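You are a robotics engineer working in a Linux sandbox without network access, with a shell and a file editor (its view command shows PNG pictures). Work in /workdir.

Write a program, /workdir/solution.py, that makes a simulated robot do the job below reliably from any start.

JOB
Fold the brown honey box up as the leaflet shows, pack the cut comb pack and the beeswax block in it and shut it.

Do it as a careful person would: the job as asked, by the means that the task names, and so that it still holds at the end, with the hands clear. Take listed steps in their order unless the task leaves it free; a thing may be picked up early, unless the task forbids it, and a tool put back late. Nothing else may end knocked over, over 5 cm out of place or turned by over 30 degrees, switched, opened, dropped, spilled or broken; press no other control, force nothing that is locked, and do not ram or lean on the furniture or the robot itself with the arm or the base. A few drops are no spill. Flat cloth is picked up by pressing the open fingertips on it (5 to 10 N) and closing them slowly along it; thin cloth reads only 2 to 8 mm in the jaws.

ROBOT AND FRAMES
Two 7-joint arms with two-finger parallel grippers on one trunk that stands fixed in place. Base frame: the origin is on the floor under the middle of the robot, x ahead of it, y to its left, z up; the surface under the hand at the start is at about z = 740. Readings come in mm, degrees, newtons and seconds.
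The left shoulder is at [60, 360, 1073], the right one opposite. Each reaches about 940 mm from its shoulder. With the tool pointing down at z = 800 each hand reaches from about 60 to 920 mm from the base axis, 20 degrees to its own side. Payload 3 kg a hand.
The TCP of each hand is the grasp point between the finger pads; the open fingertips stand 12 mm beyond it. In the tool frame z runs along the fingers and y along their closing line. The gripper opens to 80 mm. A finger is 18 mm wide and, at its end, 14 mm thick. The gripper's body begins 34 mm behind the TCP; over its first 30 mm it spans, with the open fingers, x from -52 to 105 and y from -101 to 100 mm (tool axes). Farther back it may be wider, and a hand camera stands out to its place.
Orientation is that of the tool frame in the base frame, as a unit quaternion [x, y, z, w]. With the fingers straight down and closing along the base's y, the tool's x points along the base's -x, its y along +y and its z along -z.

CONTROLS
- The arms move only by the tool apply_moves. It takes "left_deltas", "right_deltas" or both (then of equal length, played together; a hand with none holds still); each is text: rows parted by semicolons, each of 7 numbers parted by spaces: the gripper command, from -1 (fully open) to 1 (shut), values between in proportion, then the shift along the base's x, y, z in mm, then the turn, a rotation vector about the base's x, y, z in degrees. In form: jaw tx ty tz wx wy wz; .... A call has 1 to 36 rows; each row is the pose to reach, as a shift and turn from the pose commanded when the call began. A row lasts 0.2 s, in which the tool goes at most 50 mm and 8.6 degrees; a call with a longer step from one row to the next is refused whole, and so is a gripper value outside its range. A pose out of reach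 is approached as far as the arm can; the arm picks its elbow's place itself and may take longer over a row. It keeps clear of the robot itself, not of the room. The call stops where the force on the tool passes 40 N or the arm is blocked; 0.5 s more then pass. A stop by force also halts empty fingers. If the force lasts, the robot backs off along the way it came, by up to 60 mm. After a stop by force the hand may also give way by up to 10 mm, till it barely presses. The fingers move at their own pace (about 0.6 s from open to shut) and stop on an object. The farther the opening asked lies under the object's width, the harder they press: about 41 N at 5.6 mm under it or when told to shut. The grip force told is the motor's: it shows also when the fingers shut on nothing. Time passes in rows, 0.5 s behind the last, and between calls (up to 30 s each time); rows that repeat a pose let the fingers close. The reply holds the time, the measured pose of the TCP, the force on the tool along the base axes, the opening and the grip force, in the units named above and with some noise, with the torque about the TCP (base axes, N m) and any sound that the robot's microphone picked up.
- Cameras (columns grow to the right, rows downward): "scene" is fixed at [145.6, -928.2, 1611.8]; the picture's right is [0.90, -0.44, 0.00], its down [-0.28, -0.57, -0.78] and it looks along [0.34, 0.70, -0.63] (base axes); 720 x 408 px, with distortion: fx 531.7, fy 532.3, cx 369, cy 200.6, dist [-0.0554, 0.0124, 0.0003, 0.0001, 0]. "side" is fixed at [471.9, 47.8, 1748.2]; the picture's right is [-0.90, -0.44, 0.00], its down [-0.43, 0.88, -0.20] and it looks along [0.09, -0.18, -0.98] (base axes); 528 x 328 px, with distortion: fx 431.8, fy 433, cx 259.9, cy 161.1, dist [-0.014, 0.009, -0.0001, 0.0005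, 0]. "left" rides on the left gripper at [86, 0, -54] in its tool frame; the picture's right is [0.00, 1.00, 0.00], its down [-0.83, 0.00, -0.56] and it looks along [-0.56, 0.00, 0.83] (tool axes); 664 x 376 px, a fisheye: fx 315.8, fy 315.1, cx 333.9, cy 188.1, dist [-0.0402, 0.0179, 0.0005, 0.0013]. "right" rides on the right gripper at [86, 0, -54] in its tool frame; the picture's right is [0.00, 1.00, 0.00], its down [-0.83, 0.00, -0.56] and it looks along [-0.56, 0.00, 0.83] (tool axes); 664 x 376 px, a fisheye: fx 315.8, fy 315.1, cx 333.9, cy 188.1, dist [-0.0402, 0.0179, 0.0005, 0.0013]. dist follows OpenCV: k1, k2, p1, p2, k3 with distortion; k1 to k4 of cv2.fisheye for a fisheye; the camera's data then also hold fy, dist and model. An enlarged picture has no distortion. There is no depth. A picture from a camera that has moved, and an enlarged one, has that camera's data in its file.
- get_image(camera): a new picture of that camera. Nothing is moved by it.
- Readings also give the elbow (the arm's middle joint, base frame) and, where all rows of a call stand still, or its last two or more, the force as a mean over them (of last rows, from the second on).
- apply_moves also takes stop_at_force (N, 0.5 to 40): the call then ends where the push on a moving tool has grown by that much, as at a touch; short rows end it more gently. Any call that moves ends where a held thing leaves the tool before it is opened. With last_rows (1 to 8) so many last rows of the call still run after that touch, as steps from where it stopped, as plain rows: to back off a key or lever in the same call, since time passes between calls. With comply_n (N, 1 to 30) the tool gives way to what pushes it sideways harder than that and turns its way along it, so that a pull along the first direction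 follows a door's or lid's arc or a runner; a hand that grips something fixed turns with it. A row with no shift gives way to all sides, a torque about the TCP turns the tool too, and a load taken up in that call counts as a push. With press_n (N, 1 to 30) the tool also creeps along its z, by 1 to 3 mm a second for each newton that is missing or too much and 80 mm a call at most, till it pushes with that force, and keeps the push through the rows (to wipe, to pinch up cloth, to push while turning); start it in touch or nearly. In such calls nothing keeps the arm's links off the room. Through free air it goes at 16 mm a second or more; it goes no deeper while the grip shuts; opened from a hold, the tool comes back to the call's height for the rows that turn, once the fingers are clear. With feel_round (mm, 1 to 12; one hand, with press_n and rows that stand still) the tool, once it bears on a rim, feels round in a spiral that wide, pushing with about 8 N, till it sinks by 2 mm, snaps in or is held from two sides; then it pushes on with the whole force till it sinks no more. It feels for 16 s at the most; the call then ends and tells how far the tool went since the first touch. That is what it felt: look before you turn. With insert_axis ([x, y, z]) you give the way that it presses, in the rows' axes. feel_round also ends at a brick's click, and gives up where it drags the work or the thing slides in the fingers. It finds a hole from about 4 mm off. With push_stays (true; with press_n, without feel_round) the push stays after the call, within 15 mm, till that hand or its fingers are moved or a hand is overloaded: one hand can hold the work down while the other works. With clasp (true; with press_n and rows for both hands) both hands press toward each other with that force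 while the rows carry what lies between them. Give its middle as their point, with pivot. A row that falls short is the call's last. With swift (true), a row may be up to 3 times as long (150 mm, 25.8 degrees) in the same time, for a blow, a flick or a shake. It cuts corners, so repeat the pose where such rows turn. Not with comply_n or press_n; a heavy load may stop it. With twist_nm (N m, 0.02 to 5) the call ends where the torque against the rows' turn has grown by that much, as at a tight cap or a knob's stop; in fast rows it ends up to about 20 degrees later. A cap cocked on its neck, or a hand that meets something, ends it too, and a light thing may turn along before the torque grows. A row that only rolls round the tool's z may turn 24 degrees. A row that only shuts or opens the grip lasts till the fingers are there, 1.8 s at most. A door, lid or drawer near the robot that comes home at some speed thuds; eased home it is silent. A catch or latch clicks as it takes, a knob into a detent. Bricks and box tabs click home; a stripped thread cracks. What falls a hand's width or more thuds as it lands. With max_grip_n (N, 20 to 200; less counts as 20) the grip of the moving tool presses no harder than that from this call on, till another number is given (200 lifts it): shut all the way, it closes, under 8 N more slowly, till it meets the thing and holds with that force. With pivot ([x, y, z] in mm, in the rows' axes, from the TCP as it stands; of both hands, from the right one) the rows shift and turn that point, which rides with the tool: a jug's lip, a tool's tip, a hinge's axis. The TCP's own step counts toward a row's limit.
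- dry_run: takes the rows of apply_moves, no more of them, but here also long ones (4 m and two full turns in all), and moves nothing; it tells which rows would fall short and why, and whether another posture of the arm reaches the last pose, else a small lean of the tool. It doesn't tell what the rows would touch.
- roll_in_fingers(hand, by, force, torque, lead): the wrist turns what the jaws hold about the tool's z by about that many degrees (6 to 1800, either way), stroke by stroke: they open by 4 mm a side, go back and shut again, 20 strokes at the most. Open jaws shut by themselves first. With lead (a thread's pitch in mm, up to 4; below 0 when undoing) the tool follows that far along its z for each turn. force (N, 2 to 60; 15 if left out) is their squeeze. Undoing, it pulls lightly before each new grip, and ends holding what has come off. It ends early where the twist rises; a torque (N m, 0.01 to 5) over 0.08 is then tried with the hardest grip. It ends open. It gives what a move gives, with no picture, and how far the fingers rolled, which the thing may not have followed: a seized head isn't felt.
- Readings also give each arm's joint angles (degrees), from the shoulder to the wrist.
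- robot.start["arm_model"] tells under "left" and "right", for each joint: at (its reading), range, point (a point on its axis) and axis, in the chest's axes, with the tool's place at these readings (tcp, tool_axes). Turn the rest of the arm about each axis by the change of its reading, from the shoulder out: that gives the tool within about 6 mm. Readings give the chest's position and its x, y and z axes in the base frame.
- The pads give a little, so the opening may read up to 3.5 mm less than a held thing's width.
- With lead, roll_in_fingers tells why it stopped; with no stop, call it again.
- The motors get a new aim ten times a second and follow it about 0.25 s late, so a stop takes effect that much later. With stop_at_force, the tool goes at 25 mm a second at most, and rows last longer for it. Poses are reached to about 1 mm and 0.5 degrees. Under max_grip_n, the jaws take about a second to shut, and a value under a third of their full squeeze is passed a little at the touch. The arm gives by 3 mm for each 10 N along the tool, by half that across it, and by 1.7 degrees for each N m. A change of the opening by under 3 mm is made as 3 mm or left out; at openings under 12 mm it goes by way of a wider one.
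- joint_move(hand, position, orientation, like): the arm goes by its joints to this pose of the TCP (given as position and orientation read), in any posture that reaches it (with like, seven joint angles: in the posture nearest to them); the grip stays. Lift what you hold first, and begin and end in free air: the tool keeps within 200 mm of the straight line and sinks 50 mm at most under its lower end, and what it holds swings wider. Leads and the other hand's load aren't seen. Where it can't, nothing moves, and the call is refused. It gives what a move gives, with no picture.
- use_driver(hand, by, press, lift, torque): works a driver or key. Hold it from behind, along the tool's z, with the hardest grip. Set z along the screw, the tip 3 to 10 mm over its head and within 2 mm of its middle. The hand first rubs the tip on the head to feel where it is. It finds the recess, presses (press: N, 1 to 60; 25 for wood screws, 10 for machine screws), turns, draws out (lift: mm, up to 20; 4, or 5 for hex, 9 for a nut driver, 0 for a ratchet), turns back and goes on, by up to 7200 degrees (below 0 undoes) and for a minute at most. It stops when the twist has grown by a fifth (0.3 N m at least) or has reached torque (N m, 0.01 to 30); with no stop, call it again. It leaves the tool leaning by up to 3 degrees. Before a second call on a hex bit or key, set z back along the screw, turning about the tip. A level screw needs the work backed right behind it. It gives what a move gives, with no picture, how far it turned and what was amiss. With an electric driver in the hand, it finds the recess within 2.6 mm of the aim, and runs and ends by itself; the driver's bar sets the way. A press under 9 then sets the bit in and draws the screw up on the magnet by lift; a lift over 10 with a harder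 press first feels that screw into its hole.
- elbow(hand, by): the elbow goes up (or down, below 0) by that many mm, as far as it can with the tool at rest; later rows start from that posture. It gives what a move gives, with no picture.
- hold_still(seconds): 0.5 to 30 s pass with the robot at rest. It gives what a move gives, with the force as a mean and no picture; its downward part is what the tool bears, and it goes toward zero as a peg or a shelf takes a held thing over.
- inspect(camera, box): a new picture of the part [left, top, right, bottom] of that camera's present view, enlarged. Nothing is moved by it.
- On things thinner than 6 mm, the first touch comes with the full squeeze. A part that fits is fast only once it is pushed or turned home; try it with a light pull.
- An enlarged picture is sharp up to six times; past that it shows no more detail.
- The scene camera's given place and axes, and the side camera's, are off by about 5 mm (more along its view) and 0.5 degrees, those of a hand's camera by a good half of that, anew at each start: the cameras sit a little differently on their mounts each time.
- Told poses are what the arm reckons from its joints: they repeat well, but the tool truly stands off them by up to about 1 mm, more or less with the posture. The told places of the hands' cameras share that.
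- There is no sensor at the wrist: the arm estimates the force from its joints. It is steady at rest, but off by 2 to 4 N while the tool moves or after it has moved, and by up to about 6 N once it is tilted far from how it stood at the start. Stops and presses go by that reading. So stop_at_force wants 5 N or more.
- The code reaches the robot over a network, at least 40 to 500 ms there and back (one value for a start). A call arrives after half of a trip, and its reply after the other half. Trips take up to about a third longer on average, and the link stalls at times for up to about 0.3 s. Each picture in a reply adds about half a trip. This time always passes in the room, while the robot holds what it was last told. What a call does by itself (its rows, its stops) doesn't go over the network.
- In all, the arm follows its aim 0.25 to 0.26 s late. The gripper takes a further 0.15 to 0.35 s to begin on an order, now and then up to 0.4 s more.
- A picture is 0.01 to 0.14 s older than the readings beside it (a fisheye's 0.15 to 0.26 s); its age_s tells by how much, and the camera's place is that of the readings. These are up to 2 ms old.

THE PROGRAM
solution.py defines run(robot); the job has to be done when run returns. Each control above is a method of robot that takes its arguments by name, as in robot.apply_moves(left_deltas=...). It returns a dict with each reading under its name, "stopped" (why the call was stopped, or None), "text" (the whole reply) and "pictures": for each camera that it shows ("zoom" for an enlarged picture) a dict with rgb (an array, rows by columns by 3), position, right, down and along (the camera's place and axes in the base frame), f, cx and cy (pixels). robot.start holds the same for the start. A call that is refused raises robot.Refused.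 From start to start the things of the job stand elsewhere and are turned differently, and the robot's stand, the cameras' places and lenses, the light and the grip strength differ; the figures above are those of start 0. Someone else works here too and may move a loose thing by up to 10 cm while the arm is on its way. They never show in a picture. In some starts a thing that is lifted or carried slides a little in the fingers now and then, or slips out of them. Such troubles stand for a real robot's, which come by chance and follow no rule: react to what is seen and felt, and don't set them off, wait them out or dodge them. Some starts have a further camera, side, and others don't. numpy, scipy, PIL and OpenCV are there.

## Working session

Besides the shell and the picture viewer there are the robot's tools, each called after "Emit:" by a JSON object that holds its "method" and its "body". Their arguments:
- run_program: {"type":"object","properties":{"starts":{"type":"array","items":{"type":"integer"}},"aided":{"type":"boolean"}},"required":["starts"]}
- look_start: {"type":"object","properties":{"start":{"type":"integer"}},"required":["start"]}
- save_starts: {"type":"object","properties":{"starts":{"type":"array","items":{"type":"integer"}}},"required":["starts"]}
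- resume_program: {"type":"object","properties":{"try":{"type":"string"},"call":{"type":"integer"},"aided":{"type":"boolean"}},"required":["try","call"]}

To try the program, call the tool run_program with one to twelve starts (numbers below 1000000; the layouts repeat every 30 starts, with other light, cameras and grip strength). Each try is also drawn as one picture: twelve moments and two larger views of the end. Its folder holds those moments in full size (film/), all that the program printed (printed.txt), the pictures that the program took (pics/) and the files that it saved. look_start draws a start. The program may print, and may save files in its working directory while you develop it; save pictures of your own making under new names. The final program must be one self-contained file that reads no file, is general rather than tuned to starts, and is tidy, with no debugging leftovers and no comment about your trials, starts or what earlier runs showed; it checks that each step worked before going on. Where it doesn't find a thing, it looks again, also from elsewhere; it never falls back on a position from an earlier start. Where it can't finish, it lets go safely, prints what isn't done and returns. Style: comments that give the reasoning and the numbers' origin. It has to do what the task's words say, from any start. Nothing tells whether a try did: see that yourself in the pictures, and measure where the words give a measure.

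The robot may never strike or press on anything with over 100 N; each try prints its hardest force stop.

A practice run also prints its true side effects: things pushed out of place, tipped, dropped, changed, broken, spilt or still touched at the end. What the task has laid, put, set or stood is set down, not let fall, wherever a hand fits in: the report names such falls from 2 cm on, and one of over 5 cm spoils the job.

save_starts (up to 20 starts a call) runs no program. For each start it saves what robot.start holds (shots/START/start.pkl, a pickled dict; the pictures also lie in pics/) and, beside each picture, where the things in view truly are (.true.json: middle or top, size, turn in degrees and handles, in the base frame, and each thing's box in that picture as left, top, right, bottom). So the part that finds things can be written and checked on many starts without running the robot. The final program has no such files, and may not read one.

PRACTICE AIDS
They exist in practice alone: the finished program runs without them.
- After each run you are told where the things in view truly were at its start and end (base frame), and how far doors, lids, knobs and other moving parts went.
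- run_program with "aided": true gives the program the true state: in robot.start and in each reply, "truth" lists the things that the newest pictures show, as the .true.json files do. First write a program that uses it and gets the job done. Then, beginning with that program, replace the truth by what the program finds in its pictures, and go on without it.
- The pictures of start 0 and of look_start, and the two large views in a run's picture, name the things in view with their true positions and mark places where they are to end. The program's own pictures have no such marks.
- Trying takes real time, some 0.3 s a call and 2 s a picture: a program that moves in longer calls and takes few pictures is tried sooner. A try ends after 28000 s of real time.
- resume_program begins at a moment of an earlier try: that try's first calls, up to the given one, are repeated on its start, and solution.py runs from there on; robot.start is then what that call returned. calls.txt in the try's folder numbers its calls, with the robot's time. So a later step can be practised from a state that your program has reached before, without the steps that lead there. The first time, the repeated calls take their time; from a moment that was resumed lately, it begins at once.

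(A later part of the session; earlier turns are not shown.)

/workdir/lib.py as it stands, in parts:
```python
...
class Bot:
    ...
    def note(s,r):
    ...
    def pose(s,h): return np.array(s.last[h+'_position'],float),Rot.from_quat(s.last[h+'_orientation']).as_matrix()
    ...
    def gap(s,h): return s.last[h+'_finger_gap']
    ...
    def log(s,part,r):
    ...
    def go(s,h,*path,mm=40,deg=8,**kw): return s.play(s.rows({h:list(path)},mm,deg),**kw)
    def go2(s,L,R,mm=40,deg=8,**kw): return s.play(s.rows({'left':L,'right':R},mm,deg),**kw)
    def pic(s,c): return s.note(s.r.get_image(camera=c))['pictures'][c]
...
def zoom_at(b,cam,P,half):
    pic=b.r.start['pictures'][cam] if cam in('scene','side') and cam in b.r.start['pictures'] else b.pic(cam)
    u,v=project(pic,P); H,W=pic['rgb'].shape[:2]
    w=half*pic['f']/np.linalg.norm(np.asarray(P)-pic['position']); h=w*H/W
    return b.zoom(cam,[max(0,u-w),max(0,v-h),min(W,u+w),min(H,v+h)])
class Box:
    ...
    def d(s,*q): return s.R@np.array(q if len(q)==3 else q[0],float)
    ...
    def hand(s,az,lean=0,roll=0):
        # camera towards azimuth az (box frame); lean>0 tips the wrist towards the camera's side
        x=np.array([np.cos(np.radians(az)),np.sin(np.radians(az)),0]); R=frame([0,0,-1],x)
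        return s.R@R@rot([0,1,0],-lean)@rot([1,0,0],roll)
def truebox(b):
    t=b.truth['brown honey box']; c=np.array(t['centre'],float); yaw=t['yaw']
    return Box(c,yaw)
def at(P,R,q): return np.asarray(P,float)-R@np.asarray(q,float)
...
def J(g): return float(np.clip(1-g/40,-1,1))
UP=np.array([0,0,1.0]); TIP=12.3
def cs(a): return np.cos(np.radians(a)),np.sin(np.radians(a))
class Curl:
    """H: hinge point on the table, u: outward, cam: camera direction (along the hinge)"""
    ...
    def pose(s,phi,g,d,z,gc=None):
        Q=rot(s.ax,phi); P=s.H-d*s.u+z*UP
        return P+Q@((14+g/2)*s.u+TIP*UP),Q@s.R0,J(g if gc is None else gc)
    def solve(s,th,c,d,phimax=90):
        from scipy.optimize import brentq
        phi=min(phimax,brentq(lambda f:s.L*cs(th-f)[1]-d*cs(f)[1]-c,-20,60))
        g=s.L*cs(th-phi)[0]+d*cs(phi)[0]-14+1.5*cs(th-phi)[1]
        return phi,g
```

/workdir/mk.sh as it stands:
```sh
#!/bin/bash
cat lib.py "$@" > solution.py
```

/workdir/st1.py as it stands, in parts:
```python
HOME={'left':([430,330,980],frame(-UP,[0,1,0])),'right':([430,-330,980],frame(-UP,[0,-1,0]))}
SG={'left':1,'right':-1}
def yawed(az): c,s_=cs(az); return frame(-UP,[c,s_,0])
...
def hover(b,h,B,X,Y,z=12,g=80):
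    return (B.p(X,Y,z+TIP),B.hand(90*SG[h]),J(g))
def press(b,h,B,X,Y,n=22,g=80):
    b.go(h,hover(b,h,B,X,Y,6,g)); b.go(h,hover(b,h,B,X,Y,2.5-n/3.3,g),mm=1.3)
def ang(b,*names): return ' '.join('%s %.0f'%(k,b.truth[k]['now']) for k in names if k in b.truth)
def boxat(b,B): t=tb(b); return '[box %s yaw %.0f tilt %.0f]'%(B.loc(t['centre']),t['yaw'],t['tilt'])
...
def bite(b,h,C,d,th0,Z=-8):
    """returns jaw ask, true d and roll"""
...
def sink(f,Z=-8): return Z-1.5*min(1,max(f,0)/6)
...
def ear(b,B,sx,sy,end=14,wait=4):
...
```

Emit:
{"method": "resume_program", "body": {"try": "017_start5", "call": 19, "aided": true}}

```text
start 5: the program ran to its end; ended at 168 s after 61 calls; force stops 0; side effects: none; picture: runs/023_start5/film.png
truly, at the start (base frame, mm): brown honey box middle [481.0, -61.0, 741.0], turned -90.0 degrees; cut comb pack middle [527.0, 220.0, 750.0], turned -14.0 degrees; brown honey box inside top [483.0, -61.0, 743.0], turned -90.0 degrees; beeswax block middle [529.0, -324.0, 748.0], turned 92.0 degrees; brown honey box left lid wing middle [645.0, 28.0, 741.0], turned to 0.0 degrees (shut 90.0, open 0.0); brown honey box left back ear middle [563.0, 38.0, 741.0], turned to 0.0 degrees (shut 90.0, open 0.0); brown honey box left side middle [481.0, 37.0, 741.0], turned to 0.0 degrees (shut 90.0, open 0.0); brown honey box right back ear middle [565.0, -158.0, 741.0], turned to 0.0 degrees (shut 90.0, open 0.0); brown honey box lid middle [643.0, -60.0, 741.0], turned to -0.0 degrees (shut 90.0, open 0.0); brown honey box back wall middle [565.0, -60.0, 741.0], turned to -0.0 degrees (shut 90.0, open 0.0); brown honey box right side middle [482.0, -159.0, 741.0], turned to 0.0 degrees (shut 90.0, open 0.0);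 brown honey box lid flap middle [716.0, -59.0, 741.0], turned to 0.0 degrees (shut 90.0, open 0.0); brown honey box right lid wing middle [646.0, -148.0, 741.0], turned to 0.0 degrees (shut 90.0, open 0.0); leaflet middle [885.0, -42.0, 873.0], turned -87.0 degrees; brown honey box left front ear middle [395.0, 36.0, 741.0], turned to -0.0 degrees (shut 90.0, open 0.0); brown honey box right front ear middle [397.0, -160.0, 741.0], turned to -0.0 degrees (shut 90.0, open 0.0)
truly, at the end (base frame, mm): brown honey box middle [462.0, -44.0, 742.0], turned 0.0 degrees; cut comb pack middle [420.0, 449.0, 750.0], turned -90.0 degrees; brown honey box inside top [462.0, -42.0, 743.0], turned 0.0 degrees; beeswax block middle [420.0, -449.0, 748.0], turned 90.0 degrees; brown honey box lid middle [461.0, 118.0, 742.0], turned to 0.1 degrees (shut 90.0, open 0.0); brown honey box left side middle [382.0, -44.0, 763.0], turned to 80.0 degrees (shut 90.0, open 0.0); brown honey box back wall middle [461.0, 40.0, 742.0], turned to -0.1 degrees (shut 90.0, open 0.0); brown honey box right back ear middle [542.0, 39.0, 762.0], turned to -1.0 degrees (shut 90.0, open 0.0); brown honey box left back ear middle [381.0, 38.0, 763.0], turned to -1.0 degrees (shut 90.0, open 0.0); brown honey box right lid wing middle [548.0, 121.0, 742.0], turned to 0.8 degrees (shut 90.0, open 0.0); brown honey box left lid wing middle [373.0, 120.0, 742.0], turned to 0.3 degrees (shut 90.0, open 0.0); brown honey box left front ear middle [382.0, -130.0, 763.0], turned to -1.1 degrees (shut 90.0, open 0.0); brown honey box lid flap middle [460.0, 191.0, 742.0], turned to 0.0 degrees (shut 90.0, open 0.0); brown honey box front wall middle [462.0, -127.0, 742.0], turned to 0.0 degrees (shut 90.0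, open 0.0); brown honey box wall top middle [463.0, -152.0, 742.0], turned to -0.0 degrees (shut 90.0, open 0.0); brown honey box right side middle [542.0, -43.0, 763.0], turned to 79.1 degrees (shut 90.0, open 0.0)
truly, parts that move: brown honey box left lid wing turns from 90 (shut) to 0 (open) degrees: 0 at the start, 0 to 0.3 on the way, 0.3 at the end; brown honey box left back ear turns from 90 (shut) to 0 (open) degrees: 0 at the start, -4 to 0.6 on the way, -1 at the end; brown honey box left side turns from 90 (shut) to 0 (open) degrees: 0 at the start, 0 to 137.4 on the way, 80 at the end; brown honey box right back ear turns from 90 (shut) to 0 (open) degrees: 0 at the start, -3.6 to 0.1 on the way, -1 at the end; brown honey box lid turns from 90 (shut) to 0 (open) degrees: -0 at the start, -0.2 to 2.6 on the way, 0.1 at the end; brown honey box back wall turns from 90 (shut) to 0 (open) degrees: -0 at the start, -2.4 to 0.2 on the way, -0.1 at the end; brown honey box right side turns from 90 (shut) to 0 (open) degrees: 0 at the start, 0 to 137.2 on the way, 79.1 at the end; brown honey box lid flap turns from 90 (shut) to 0 (open) degrees: 0 at the start, 0 to 0 on the way, 0 at the end
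bite f 8 dg -3.0 k0 s1 f 5 right side 24 -> right side 8 Herr -2.0
bite f 9 dg -3.0 k0 s2 f 5.3 g -3.6 right side 70 -> right side 38 Herr -0.5 -8.5
clamp 2.8 right side 89 [1.4 1.3 3.9]
moved [-2.1 -1.6 -1.9] [box [0. 2. 2.] yaw 0 tilt 0]
over right side 136 [ 4.1 -1.   2.6] -> right side 80 [box [ 0. -1.  2.] yaw 0 tilt 0]
bite f 8 dg -3.1 k0 s1 f 5 left side 24 -> left side 8 Herr -1.9
bite f 10 dg -2.2 k0 s2 f 6.6 g -2.6 left side 68 -> left side 37 Herr -0.9 -7.9
clamp 2.8 left side 89 [-1.   0.1 -0.5]
moved [ 1.   0.8 -2.2] [box [1. 2. 3.] yaw 0 tilt 1]
over left side 136 [-7.1  0.   2.8] -> left side 80 [box [ 1. -1.  2.] yaw 0 tilt 0]
```

```bash
cd /workdir
tail -3 runs/023_start5/calls.txt
python3 - <<'E'
s=open('st1.py').read()
i=s.index('def ear'); j=s.index('G=Box')
s=s[:i]+'''def ear(b,h,B,sx,sy,over=145,wait=4,fine=False):
    name=('right' if sx>0 else 'left')+(' back ear' if sy>0 else ' front ear')
    R=B.hand(90*SG[h]); z=16; L=56 if sy<0 else 49
    def P(x,y,zz=z): return (B.p(sx*x,sy*y,zz+TIP),R,1)
    def A(th):
        c,s_=cs(th); hx=np.interp(th,[0,90,150],[82,80,83]); r=np.interp(th,[0,60,90,90.1,120],[L-14,L-12,L-12,L-28,L-16])
        return P(hx-r*s_+1.5*c+(20 if th<=90 else -20),58.3+r*c+1.5*s_+9.5)
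    y0=58.3+L-14+9.5
    b.go(h,P(116,y0,62),P(116,y0),mm=25)
    path=[A(t) for t in (0,15,30,45,60,75,90,90.1,105,120,(120+over)/2,over)]
    if fine:
        for w in path: b.go(h,w,mm=5)
    else: b.go(h,*path,mm=5)
    a=ang(b,name,name.split()[0]+' side')
    b.note(b.r.hold_still(seconds=wait))
    p=b.cmd[h][0]; q=p+B.d(-sx*22,sy*6,0)
    b.go(h,(q,R),(q+46*UP,R),mm=10); print('ear',a,'->',ang(b,name,name.split()[0]+' side'),boxat(b,B))
'''+s[j:]
open('st1.py','w').write(s)
E
cat > exp/e13.py <<'E'
def run(robot):
    b=Bot(robot); b.pic('side'); B=truebox(b)
    press(b,'left',B,0,130,28)
    for sx in (1,-1): ear(b,'right',B,sx,-1,fine=sx>0); b.pic('right')
    b.go('left',hover(b,'left',B,0,130,20),hover(b,'left',B,0,222,20)); press(b,'left',B,0,222,28)
    b.go('right',(B.p(0,20,140),B.hand(-90))); b.pic('right')
    for sx in (1,-1): ear(b,'right',B,sx,1)
    b.go('left',hover(b,'left',B,0,222,40)); b.go('right',(B.p(0,-30,170),B.hand(-90))); b.pic('right')
E
./mk.sh st1.py exp/e13.py
```

```text
78 167.1 s apply_moves
79 168.1 s apply_moves
80 168.3 s get_image
```

Emit:
{"method": "resume_program", "body": {"try": "023_start5", "call": 80, "aided": true}}

```text
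start 5: the program ran to its end; ended at 254 s after 40 calls; force stops 0; side effects: none; picture: runs/024_start5/film.png
truly, at the start (base frame, mm): brown honey box middle [481.0, -61.0, 741.0], turned -90.0 degrees; cut comb pack middle [527.0, 220.0, 750.0], turned -14.0 degrees; brown honey box inside top [483.0, -61.0, 743.0], turned -90.0 degrees; beeswax block middle [529.0, -324.0, 748.0], turned 92.0 degrees; brown honey box left lid wing middle [645.0, 28.0, 741.0], turned to 0.0 degrees (shut 90.0, open 0.0); brown honey box left back ear middle [563.0, 38.0, 741.0], turned to 0.0 degrees (shut 90.0, open 0.0); brown honey box left side middle [481.0, 37.0, 741.0], turned to 0.0 degrees (shut 90.0, open 0.0); brown honey box right back ear middle [565.0, -158.0, 741.0], turned to 0.0 degrees (shut 90.0, open 0.0); brown honey box lid middle [643.0, -60.0, 741.0], turned to -0.0 degrees (shut 90.0, open 0.0); brown honey box back wall middle [565.0, -60.0, 741.0], turned to -0.0 degrees (shut 90.0, open 0.0); brown honey box right side middle [482.0, -159.0, 741.0], turned to 0.0 degrees (shut 90.0, open 0.0); brown honey box lid flap middle [716.0, -59.0, 741.0], turned to 0.0 degrees (shut 90.0, open 0.0); brown honey box right lid wing middle [646.0, -148.0, 741.0], turned to 0.0 degrees (shut 90.0, open 0.0); leaflet middle [885.0, -42.0, 873.0], turned -87.0 degrees; brown honey box left front ear middle [395.0, 36.0, 741.0], turned to -0.0 degrees (shut 90.0, open 0.0); brown honey box right front ear middle [397.0, -160.0, 741.0], turned to -0.0 degrees (shut 90.0, open 0.0)
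truly, at the end (base frame, mm): brown honey box middle [462.0, -45.0, 742.0], turned 0.0 degrees; cut comb pack middle [420.0, 449.0, 750.0], turned -90.0 degrees; brown honey box inside top [462.0, -43.0, 743.0], turned 0.0 degrees; beeswax block middle [420.0, -449.0, 748.0], turned 90.0 degrees; brown honey box lid flap middle [461.0, 190.0, 742.0], turned to 0.1 degrees (shut 90.0, open 0.0); brown honey box lid middle [461.0, 117.0, 742.0], turned to -0.0 degrees (shut 90.0, open 0.0); brown honey box right lid wing middle [549.0, 120.0, 742.0], turned to 0.8 degrees (shut 90.0, open 0.0); brown honey box left lid wing middle [373.0, 119.0, 742.0], turned to 0.3 degrees (shut 90.0, open 0.0); brown honey box back wall middle [461.0, 39.0, 742.0], turned to -0.0 degrees (shut 90.0, open 0.0); brown honey box right front ear middle [519.0, -107.0, 770.0], turned to 80.5 degrees (shut 90.0, open 0.0); brown honey box left front ear middle [405.0, -107.0, 770.0], turned to 82.2 degrees (shut 90.0, open 0.0); brown honey box right side middle [545.0, -44.0, 762.0], turned to 72.4 degrees (shut 90.0, open 0.0); brown honey box left side middle [379.0, -45.0, 762.0], turned to 72.9 degrees (shut 90.0, open 0.0); brown honey box right back ear middle [521.0, 17.0, 769.0], turned to 81.5 degrees (shut 90.0, open 0.0); brown honey box left back ear middle [402.0, 17.0, 769.0], turned to 80.8 degrees (shut 90.0, open 0.0); brown honey box front wall middle [462.0, -128.0, 742.0], turned to 0.4 degrees (shut 90.0, open 0.0)
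truly, parts that move: brown honey box left lid wing turns from 90 (shut) to 0 (open) degrees: 0 at the start, 0 to 0.4 on the way, 0.3 at the end; brown honey box left back ear turns from 90 (shut) to 0 (open) degrees: 0 at the start, -4 to 140.7 on the way, 80.8 at the end; brown honey box left side turns from 90 (shut) to 0 (open) degrees: 0 at the start, 0 to 137.4 on the way, 72.9 at the end; brown honey box right back ear turns from 90 (shut) to 0 (open) degrees: 0 at the start, -3.6 to 141.6 on the way, 81.5 at the end; brown honey box lid turns from 90 (shut) to 0 (open) degrees: -0 at the start, -0.2 to 2.6 on the way, -0 at the end; brown honey box back wall turns from 90 (shut) to 0 (open) degrees: -0 at the start, -2.4 to 1.1 on the way, -0 at the end; brown honey box right side turns from 90 (shut) to 0 (open) degrees: 0 at the start, 0 to 137.2 on the way, 72.4 at the end; brown honey box lid flap turns from 90 (shut) to 0 (open) degrees: 0 at the start, 0 to 0.2 on the way, 0.1 at the end
ear right front ear 140 right side 76 -> right front ear 81 right side 70 [box [0. 0. 2.] yaw 0 tilt 0]
ear left front ear 143 left side 78 -> left front ear 82 left side 71 [box [1. 0. 2.] yaw 0 tilt 0]
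ear right back ear 142 right side 76 -> right back ear 82 right side 72 [box [-1. -1.  2.] yaw 0 tilt 0]
ear left back ear 141 left side 78 -> left back ear 81 left side 73 [box [ 0. -1.  2.] yaw 0 tilt 0]
```

```bash
cd /workdir; cut -c1-170 runs/024_start5/log.txt | sed -n '3,17p'; ls runs/024_start5/pics; tail -1 runs/024_start5/calls.txt
```

```text
 174.9 ear:216 box 462 -44 742 y0 t0 R(116.3 -110.7 16.0)(116.3 -110.7 16.0) g0.0 f17.9 F(0 0 -0) e1 rfe=-1
 176.1 ear:219 box 462 -44 742 y0 t0 R(103.2 -110.6 15.9)(103.2 -110.6 15.9) g0.0 f17.1 F(1 1 -1) e1 
 177.3 ear:219 box 462 -44 742 y0 t0 R(92.0 -109.6 16.1)(92.0 -109.6 16.1) g0.0 f17.5 F(1 1 -2) e0 rs=84 rfe=10
 178.6 ear:219 box 462 -44 742 y0 t0 R(80.4 -106.3 15.8)(80.4 -106.3 15.8) g0.0 f17.5 F(1 -0 -1) e1 rs=92 rfe=19
 179.8 ear:219 box 462 -44 742 y0 t0 R(71.8 -100.1 16.6)(71.8 -100.1 16.6) g0.0 f18.0 F(3 -2 -1) e1 fw=-1 rs=95 rfe=32
 181.1 ear:219 box 462 -44 743 y0 t1 R(64.2 -93.3 17.5)(64.2 -93.3 17.5) g0.0 f17.2 F(1 -8 1) e3 bw=1 fw=-4 wt=2 rs=97 rfe=46 iw=1
 182.3 ear:219 box 462 -44 742 y0 t0 R(58.2 -81.6 15.8)(58.2 -81.6 15.8) g0.0 f17.1 F(1 -1 -2) e1 bw=0 fw=0 wt=1 rs=92 rfe=69
 183.5 ear:219 box 462 -44 742 y0 t0 R(55.8 -69.6 16.1)(55.8 -69.6 16.1) g0.0 f16.7 F(0 -1 -3) e0 rs=90 rfe=88
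 185.2 ear:219 box 462 -44 742 y0 t0 R(31.9 -69.4 16.1)(31.9 -69.4 16.1) g0.0 f17.6 F(2 -0 -2) e0 rs=87 rfe=89
 186.2 ear:219 box 462 -44 742 y0 t0 R(27.6 -61.0 16.1)(27.6 -61.0 16.1) g0.0 f16.9 F(1 0 -3) e1 rs=86 rfe=103
 187.6 ear:219 box 462 -44 741 y0 t0 R(26.1 -49.1 16.3)(26.1 -49.1 16.3) g0.0 f17.4 F(1 -0 -3) e0 rs=84 rfe=120
 188.6 ear:219 box 462 -44 741 y0 t0 R(31.2 -42.1 16.8)(31.2 -42.1 16.8) g0.0 f17.4 F(0 -3 -2) e1 rs=80 rfe=130
 189.7 ear:219 box 462 -44 741 y0 t0 R(38.2 -36.2 16.1)(38.2 -36.2 16.1) g0.0 f17.0 F(-1 -0 -0) e1 rs=76 rfe=140
 196.5 ear:224 box 462 -44 742 y0 t0 R(16.6 -42.5 61.8)(16.6 -42.5 61.8) g0.0 f16.9 F(0 -1 -3) e1 rs=70 rfe=81
 199.0 ear:216 box 462 -44 742 y0 t0 R(-116.1 -110.1 15.9)(-116.1 -110.1 15.9) g0.0 f17.2 F(0 0 -1) e0 
104_side.json
104_side.png
105_side.json
105_side.png
126_right.json
126_right.png
132_right.json
132_right.png
137_right.json
137_right.png
151_right.json
151_right.png
120 253.8 s get_image
```

```bash
cd /workdir; cat > st2.py <<'E'
def stroke(b,h,C,d,th1,names,phi=31,hold=3):
    b.go(h,C.pose(0,70,d,70))
    ask,d1,f0,g1=bite(b,h,C,d,0); k=g1-ask
    ths=np.linspace(0,th1,int(th1/2.5)+2)[1:]; S=[C.solve(th,0,d1,phi) for th in ths]
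    b.go(h,*[C.pose(f+f0*max(0,1-f/5),g,d1,sink(f)+np.interp(t,[30,60],[0,2.5]),ask if g-5.5>ask-2 and t<25 else min(ask,g-5.5)) for (f,g),t in zip(S,ths)])
    f2=b.last[h+'_finger_force']; a=ang(b,*names); g2=b.gap(h)
    b.note(b.r.hold_still(seconds=hold))
    p,R=b.cmd[h]; b.go(h,(p+10*UP,R),(p+20*UP,R),mm=3); b.go(h,(p+30*UP+12*C.u,R,-1),(p+70*UP+15*C.u,C.R0))
    print('st f %.1f g %.1f'%(f2,g2-S[-1][1]),a,'->',ang(b,*names))
    return f2>1.5
FW=('front wall','wall top','inner wall')
def prelift(b):
    B=truebox(b); C=Curl(B.p(0,-108,0),B.d(0,-1,0),B.d(-1,0,0),45)
    stroke(b,'right',C,38,58,FW); print(boxat(b,B))
def ears(b):
    B=truebox(b)
    press(b,'left',B,0,130,28)
    for sx in (1,-1): ear(b,'right',B,sx,-1)
    b.go('left',hover(b,'left',B,0,130,20),hover(b,'left',B,0,222,20)); press(b,'left',B,0,222,28)
    for sx in (1,-1): ear(b,'right',B,sx,1)
    b.go('left',hover(b,'left',B,0,222,70))
def pass1(b,fine=True):
    B=truebox(b)
    def P(y,z,lean,X=0):
        R=B.hand(-90,lean); return (at(B.p(X,y,z),R,[-9,0,TIP]),R,1)
    b.go('right',P(-60,90,0),P(-170,70,10),P(-170,12,14),mm=25)
    R=B.hand(90,12); H=lambda z:(at(B.p(0,42,z),R,[0,0,TIP]),R,J(50))
    b.go('left',H(80),H(12),mm=25); b.go('left',H(-4),mm=1.3)
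    path=[P(-155,10,14),P(-143,16,14),P(-130,30,16),P(-112,48,20),P(-90,58,22),P(-62,63,22),P(-42,62,22),P(-28,55,20),P(-20,46,18)]
    if fine:
        for w in path: b.go('right',w,mm=5)
    else: b.go('right',*path,mm=5)
    b.note(b.r.hold_still(seconds=6)); print('p1',ang(b,*FW))
    b.go('right',P(-35,70,20),P(-80,90,20),P(-120,100,10),mm=8); print('->',ang(b,*FW),boxat(b,B))
    b.go('left',H(80))
E
cat > exp/e14.py <<'E'
def run(robot):
    b=Bot(robot); b.pic('side'); prelift(b); ears(b); b.go('right',(truebox(b).p(0,-100,140),yawed(-90))); b.pic('right'); pass1(b)
    B=truebox(b); b.go2([HOME['left']],[(B.p(-60,-140,170),B.hand(-150,20))]); b.pic('right'); zoom_at(b,'scene',B.p(0,-20,20),150)
E
./mk.sh st1.py st2.py exp/e14.py
```

```text
(no output)
```

Emit:
{"method": "resume_program", "body": {"try": "023_start5", "call": 80, "aided": true}}

```text
start 5: the program ran to its end; ended at 312 s after 54 calls; force stops 0; side effects: none; picture: runs/025_start5/film.png
truly, at the start (base frame, mm): brown honey box middle [481.0, -61.0, 741.0], turned -90.0 degrees; cut comb pack middle [527.0, 220.0, 750.0], turned -14.0 degrees; brown honey box inside top [483.0, -61.0, 743.0], turned -90.0 degrees; beeswax block middle [529.0, -324.0, 748.0], turned 92.0 degrees; brown honey box left lid wing middle [645.0, 28.0, 741.0], turned to 0.0 degrees (shut 90.0, open 0.0); brown honey box left back ear middle [563.0, 38.0, 741.0], turned to 0.0 degrees (shut 90.0, open 0.0); brown honey box left side middle [481.0, 37.0, 741.0], turned to 0.0 degrees (shut 90.0, open 0.0); brown honey box right back ear middle [565.0, -158.0, 741.0], turned to 0.0 degrees (shut 90.0, open 0.0); brown honey box lid middle [643.0, -60.0, 741.0], turned to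 -0.0 degrees (shut 90.0, open 0.0); brown honey box back wall middle [565.0, -60.0, 741.0], turned to -0.0 degrees (shut 90.0, open 0.0); brown honey box right side middle [482.0, -159.0, 741.0], turned to 0.0 degrees (shut 90.0, open 0.0); brown honey box lid flap middle [716.0, -59.0, 741.0], turned to 0.0 degrees (shut 90.0, open 0.0); brown honey box right lid wing middle [646.0, -148.0, 741.0], turned to 0.0 degrees (shut 90.0, open 0.0); leaflet middle [885.0, -42.0, 873.0], turned -87.0 degrees; brown honey box left front ear middle [395.0, 36.0, 741.0], turned to -0.0 degrees (shut 90.0, open 0.0); brown honey box right front ear middle [397.0, -160.0, 741.0], turned to -0.0 degrees (shut 90.0, open 0.0)
truly, at the end (base frame, mm): brown honey box middle [463.0, -43.0, 742.0], turned 0.0 degrees; cut comb pack middle [420.0, 449.0, 750.0], turned -90.0 degrees; brown honey box inside top [463.0, -41.0, 743.0], turned 0.0 degrees; beeswax block middle [420.0, -449.0, 748.0], turned 90.0 degrees; brown honey box inner wall middle [464.0, -118.0, 805.0], turned to 28.2 degrees (shut 90.0, open 0.0); brown honey box wall top middle [464.0, -126.0, 782.0], turned to 25.8 degrees (shut 90.0, open 0.0); brown honey box left front ear middle [407.0, -100.0, 770.0], turned to 93.0 degrees (shut 90.0, open 0.0); brown honey box front wall middle [464.0, -115.0, 760.0], turned to 59.4 degrees (shut 90.0, open 0.0); brown honey box right front ear middle [521.0, -102.0, 770.0], turned to 87.8 degrees (shut 90.0, open 0.0); brown honey box left side middle [381.0, -43.0, 762.0], turned to 73.9 degrees (shut 90.0, open 0.0); brown honey box left back ear middle [404.0, 19.0, 769.0], turned to 81.5 degrees (shut 90.0, open 0.0); brown honey box right side middle [547.0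, -42.0, 762.0], turned to 72.1 degrees (shut 90.0, open 0.0); brown honey box right back ear middle [523.0, 19.0, 769.0], turned to 82.0 degrees (shut 90.0, open 0.0); brown honey box lid flap middle [463.0, 192.0, 742.0], turned to 0.0 degrees (shut 90.0, open 0.0); brown honey box back wall middle [463.0, 41.0, 742.0], turned to -0.0 degrees (shut 90.0, open 0.0); brown honey box lid middle [463.0, 119.0, 742.0], turned to -0.0 degrees (shut 90.0, open 0.0)
truly, parts that move: brown honey box left lid wing turns from 90 (shut) to 0 (open) degrees: 0 at the start, 0 to 0.3 on the way, 0.3 at the end; brown honey box left back ear turns from 90 (shut) to 0 (open) degrees: 0 at the start, -1 to 141.5 on the way, 81.5 at the end; brown honey box left side turns from 90 (shut) to 0 (open) degrees: 0 at the start, 0 to 80 on the way, 73.9 at the end; brown honey box right back ear turns from 90 (shut) to 0 (open) degrees: 0 at the start, -1 to 142.8 on the way, 82 at the end; brown honey box lid turns from 90 (shut) to 0 (open) degrees: -0 at the start, -0.1 to 0.1 on the way, -0 at the end; brown honey box back wall turns from 90 (shut) to 0 (open) degrees: -0 at the start, -0.2 to 2.4 on the way, -0 at the end; brown honey box right side turns from 90 (shut) to 0 (open) degrees: 0 at the start, 0 to 79.1 on the way, 72.1 at the end; brown honey box lid flap turns from 90 (shut) to 0 (open) degrees: 0 at the start, 0 to 0.2 on the way, 0 at the end
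bite f 8 dg -2.6 k0 st f 5.8 g -1.6 front wall -0 wall top 8 inner wall 51 -> front wall 0 wall top 0 inner wall 27
[box [1. 1. 2.] yaw 0 tilt 0]
ear right front ear 142 right side 78 -> right front ear 82 right side 70 [box [0. 0. 2.] yaw 0 tilt 0]
ear left front ear 143 left side 78 -> left front ear 83 left side 71 [box [1. 0. 2.] yaw 0 tilt 0]
ear right back ear 143 right side 77 -> right back ear 82 right side 72 [box [-1.  0.  2.] yaw 0 tilt 0]
ear left back ear 142 left side 78 -> left back ear 81 left side 74 [box [ 0. -1.  2.] yaw 0 tilt 0]
p1 front wall 103 wall top 48 inner wall 24
-> front wall 59 wall top 26 inner wall 28 [box [1. 1. 1.] yaw 0 tilt 0]
```

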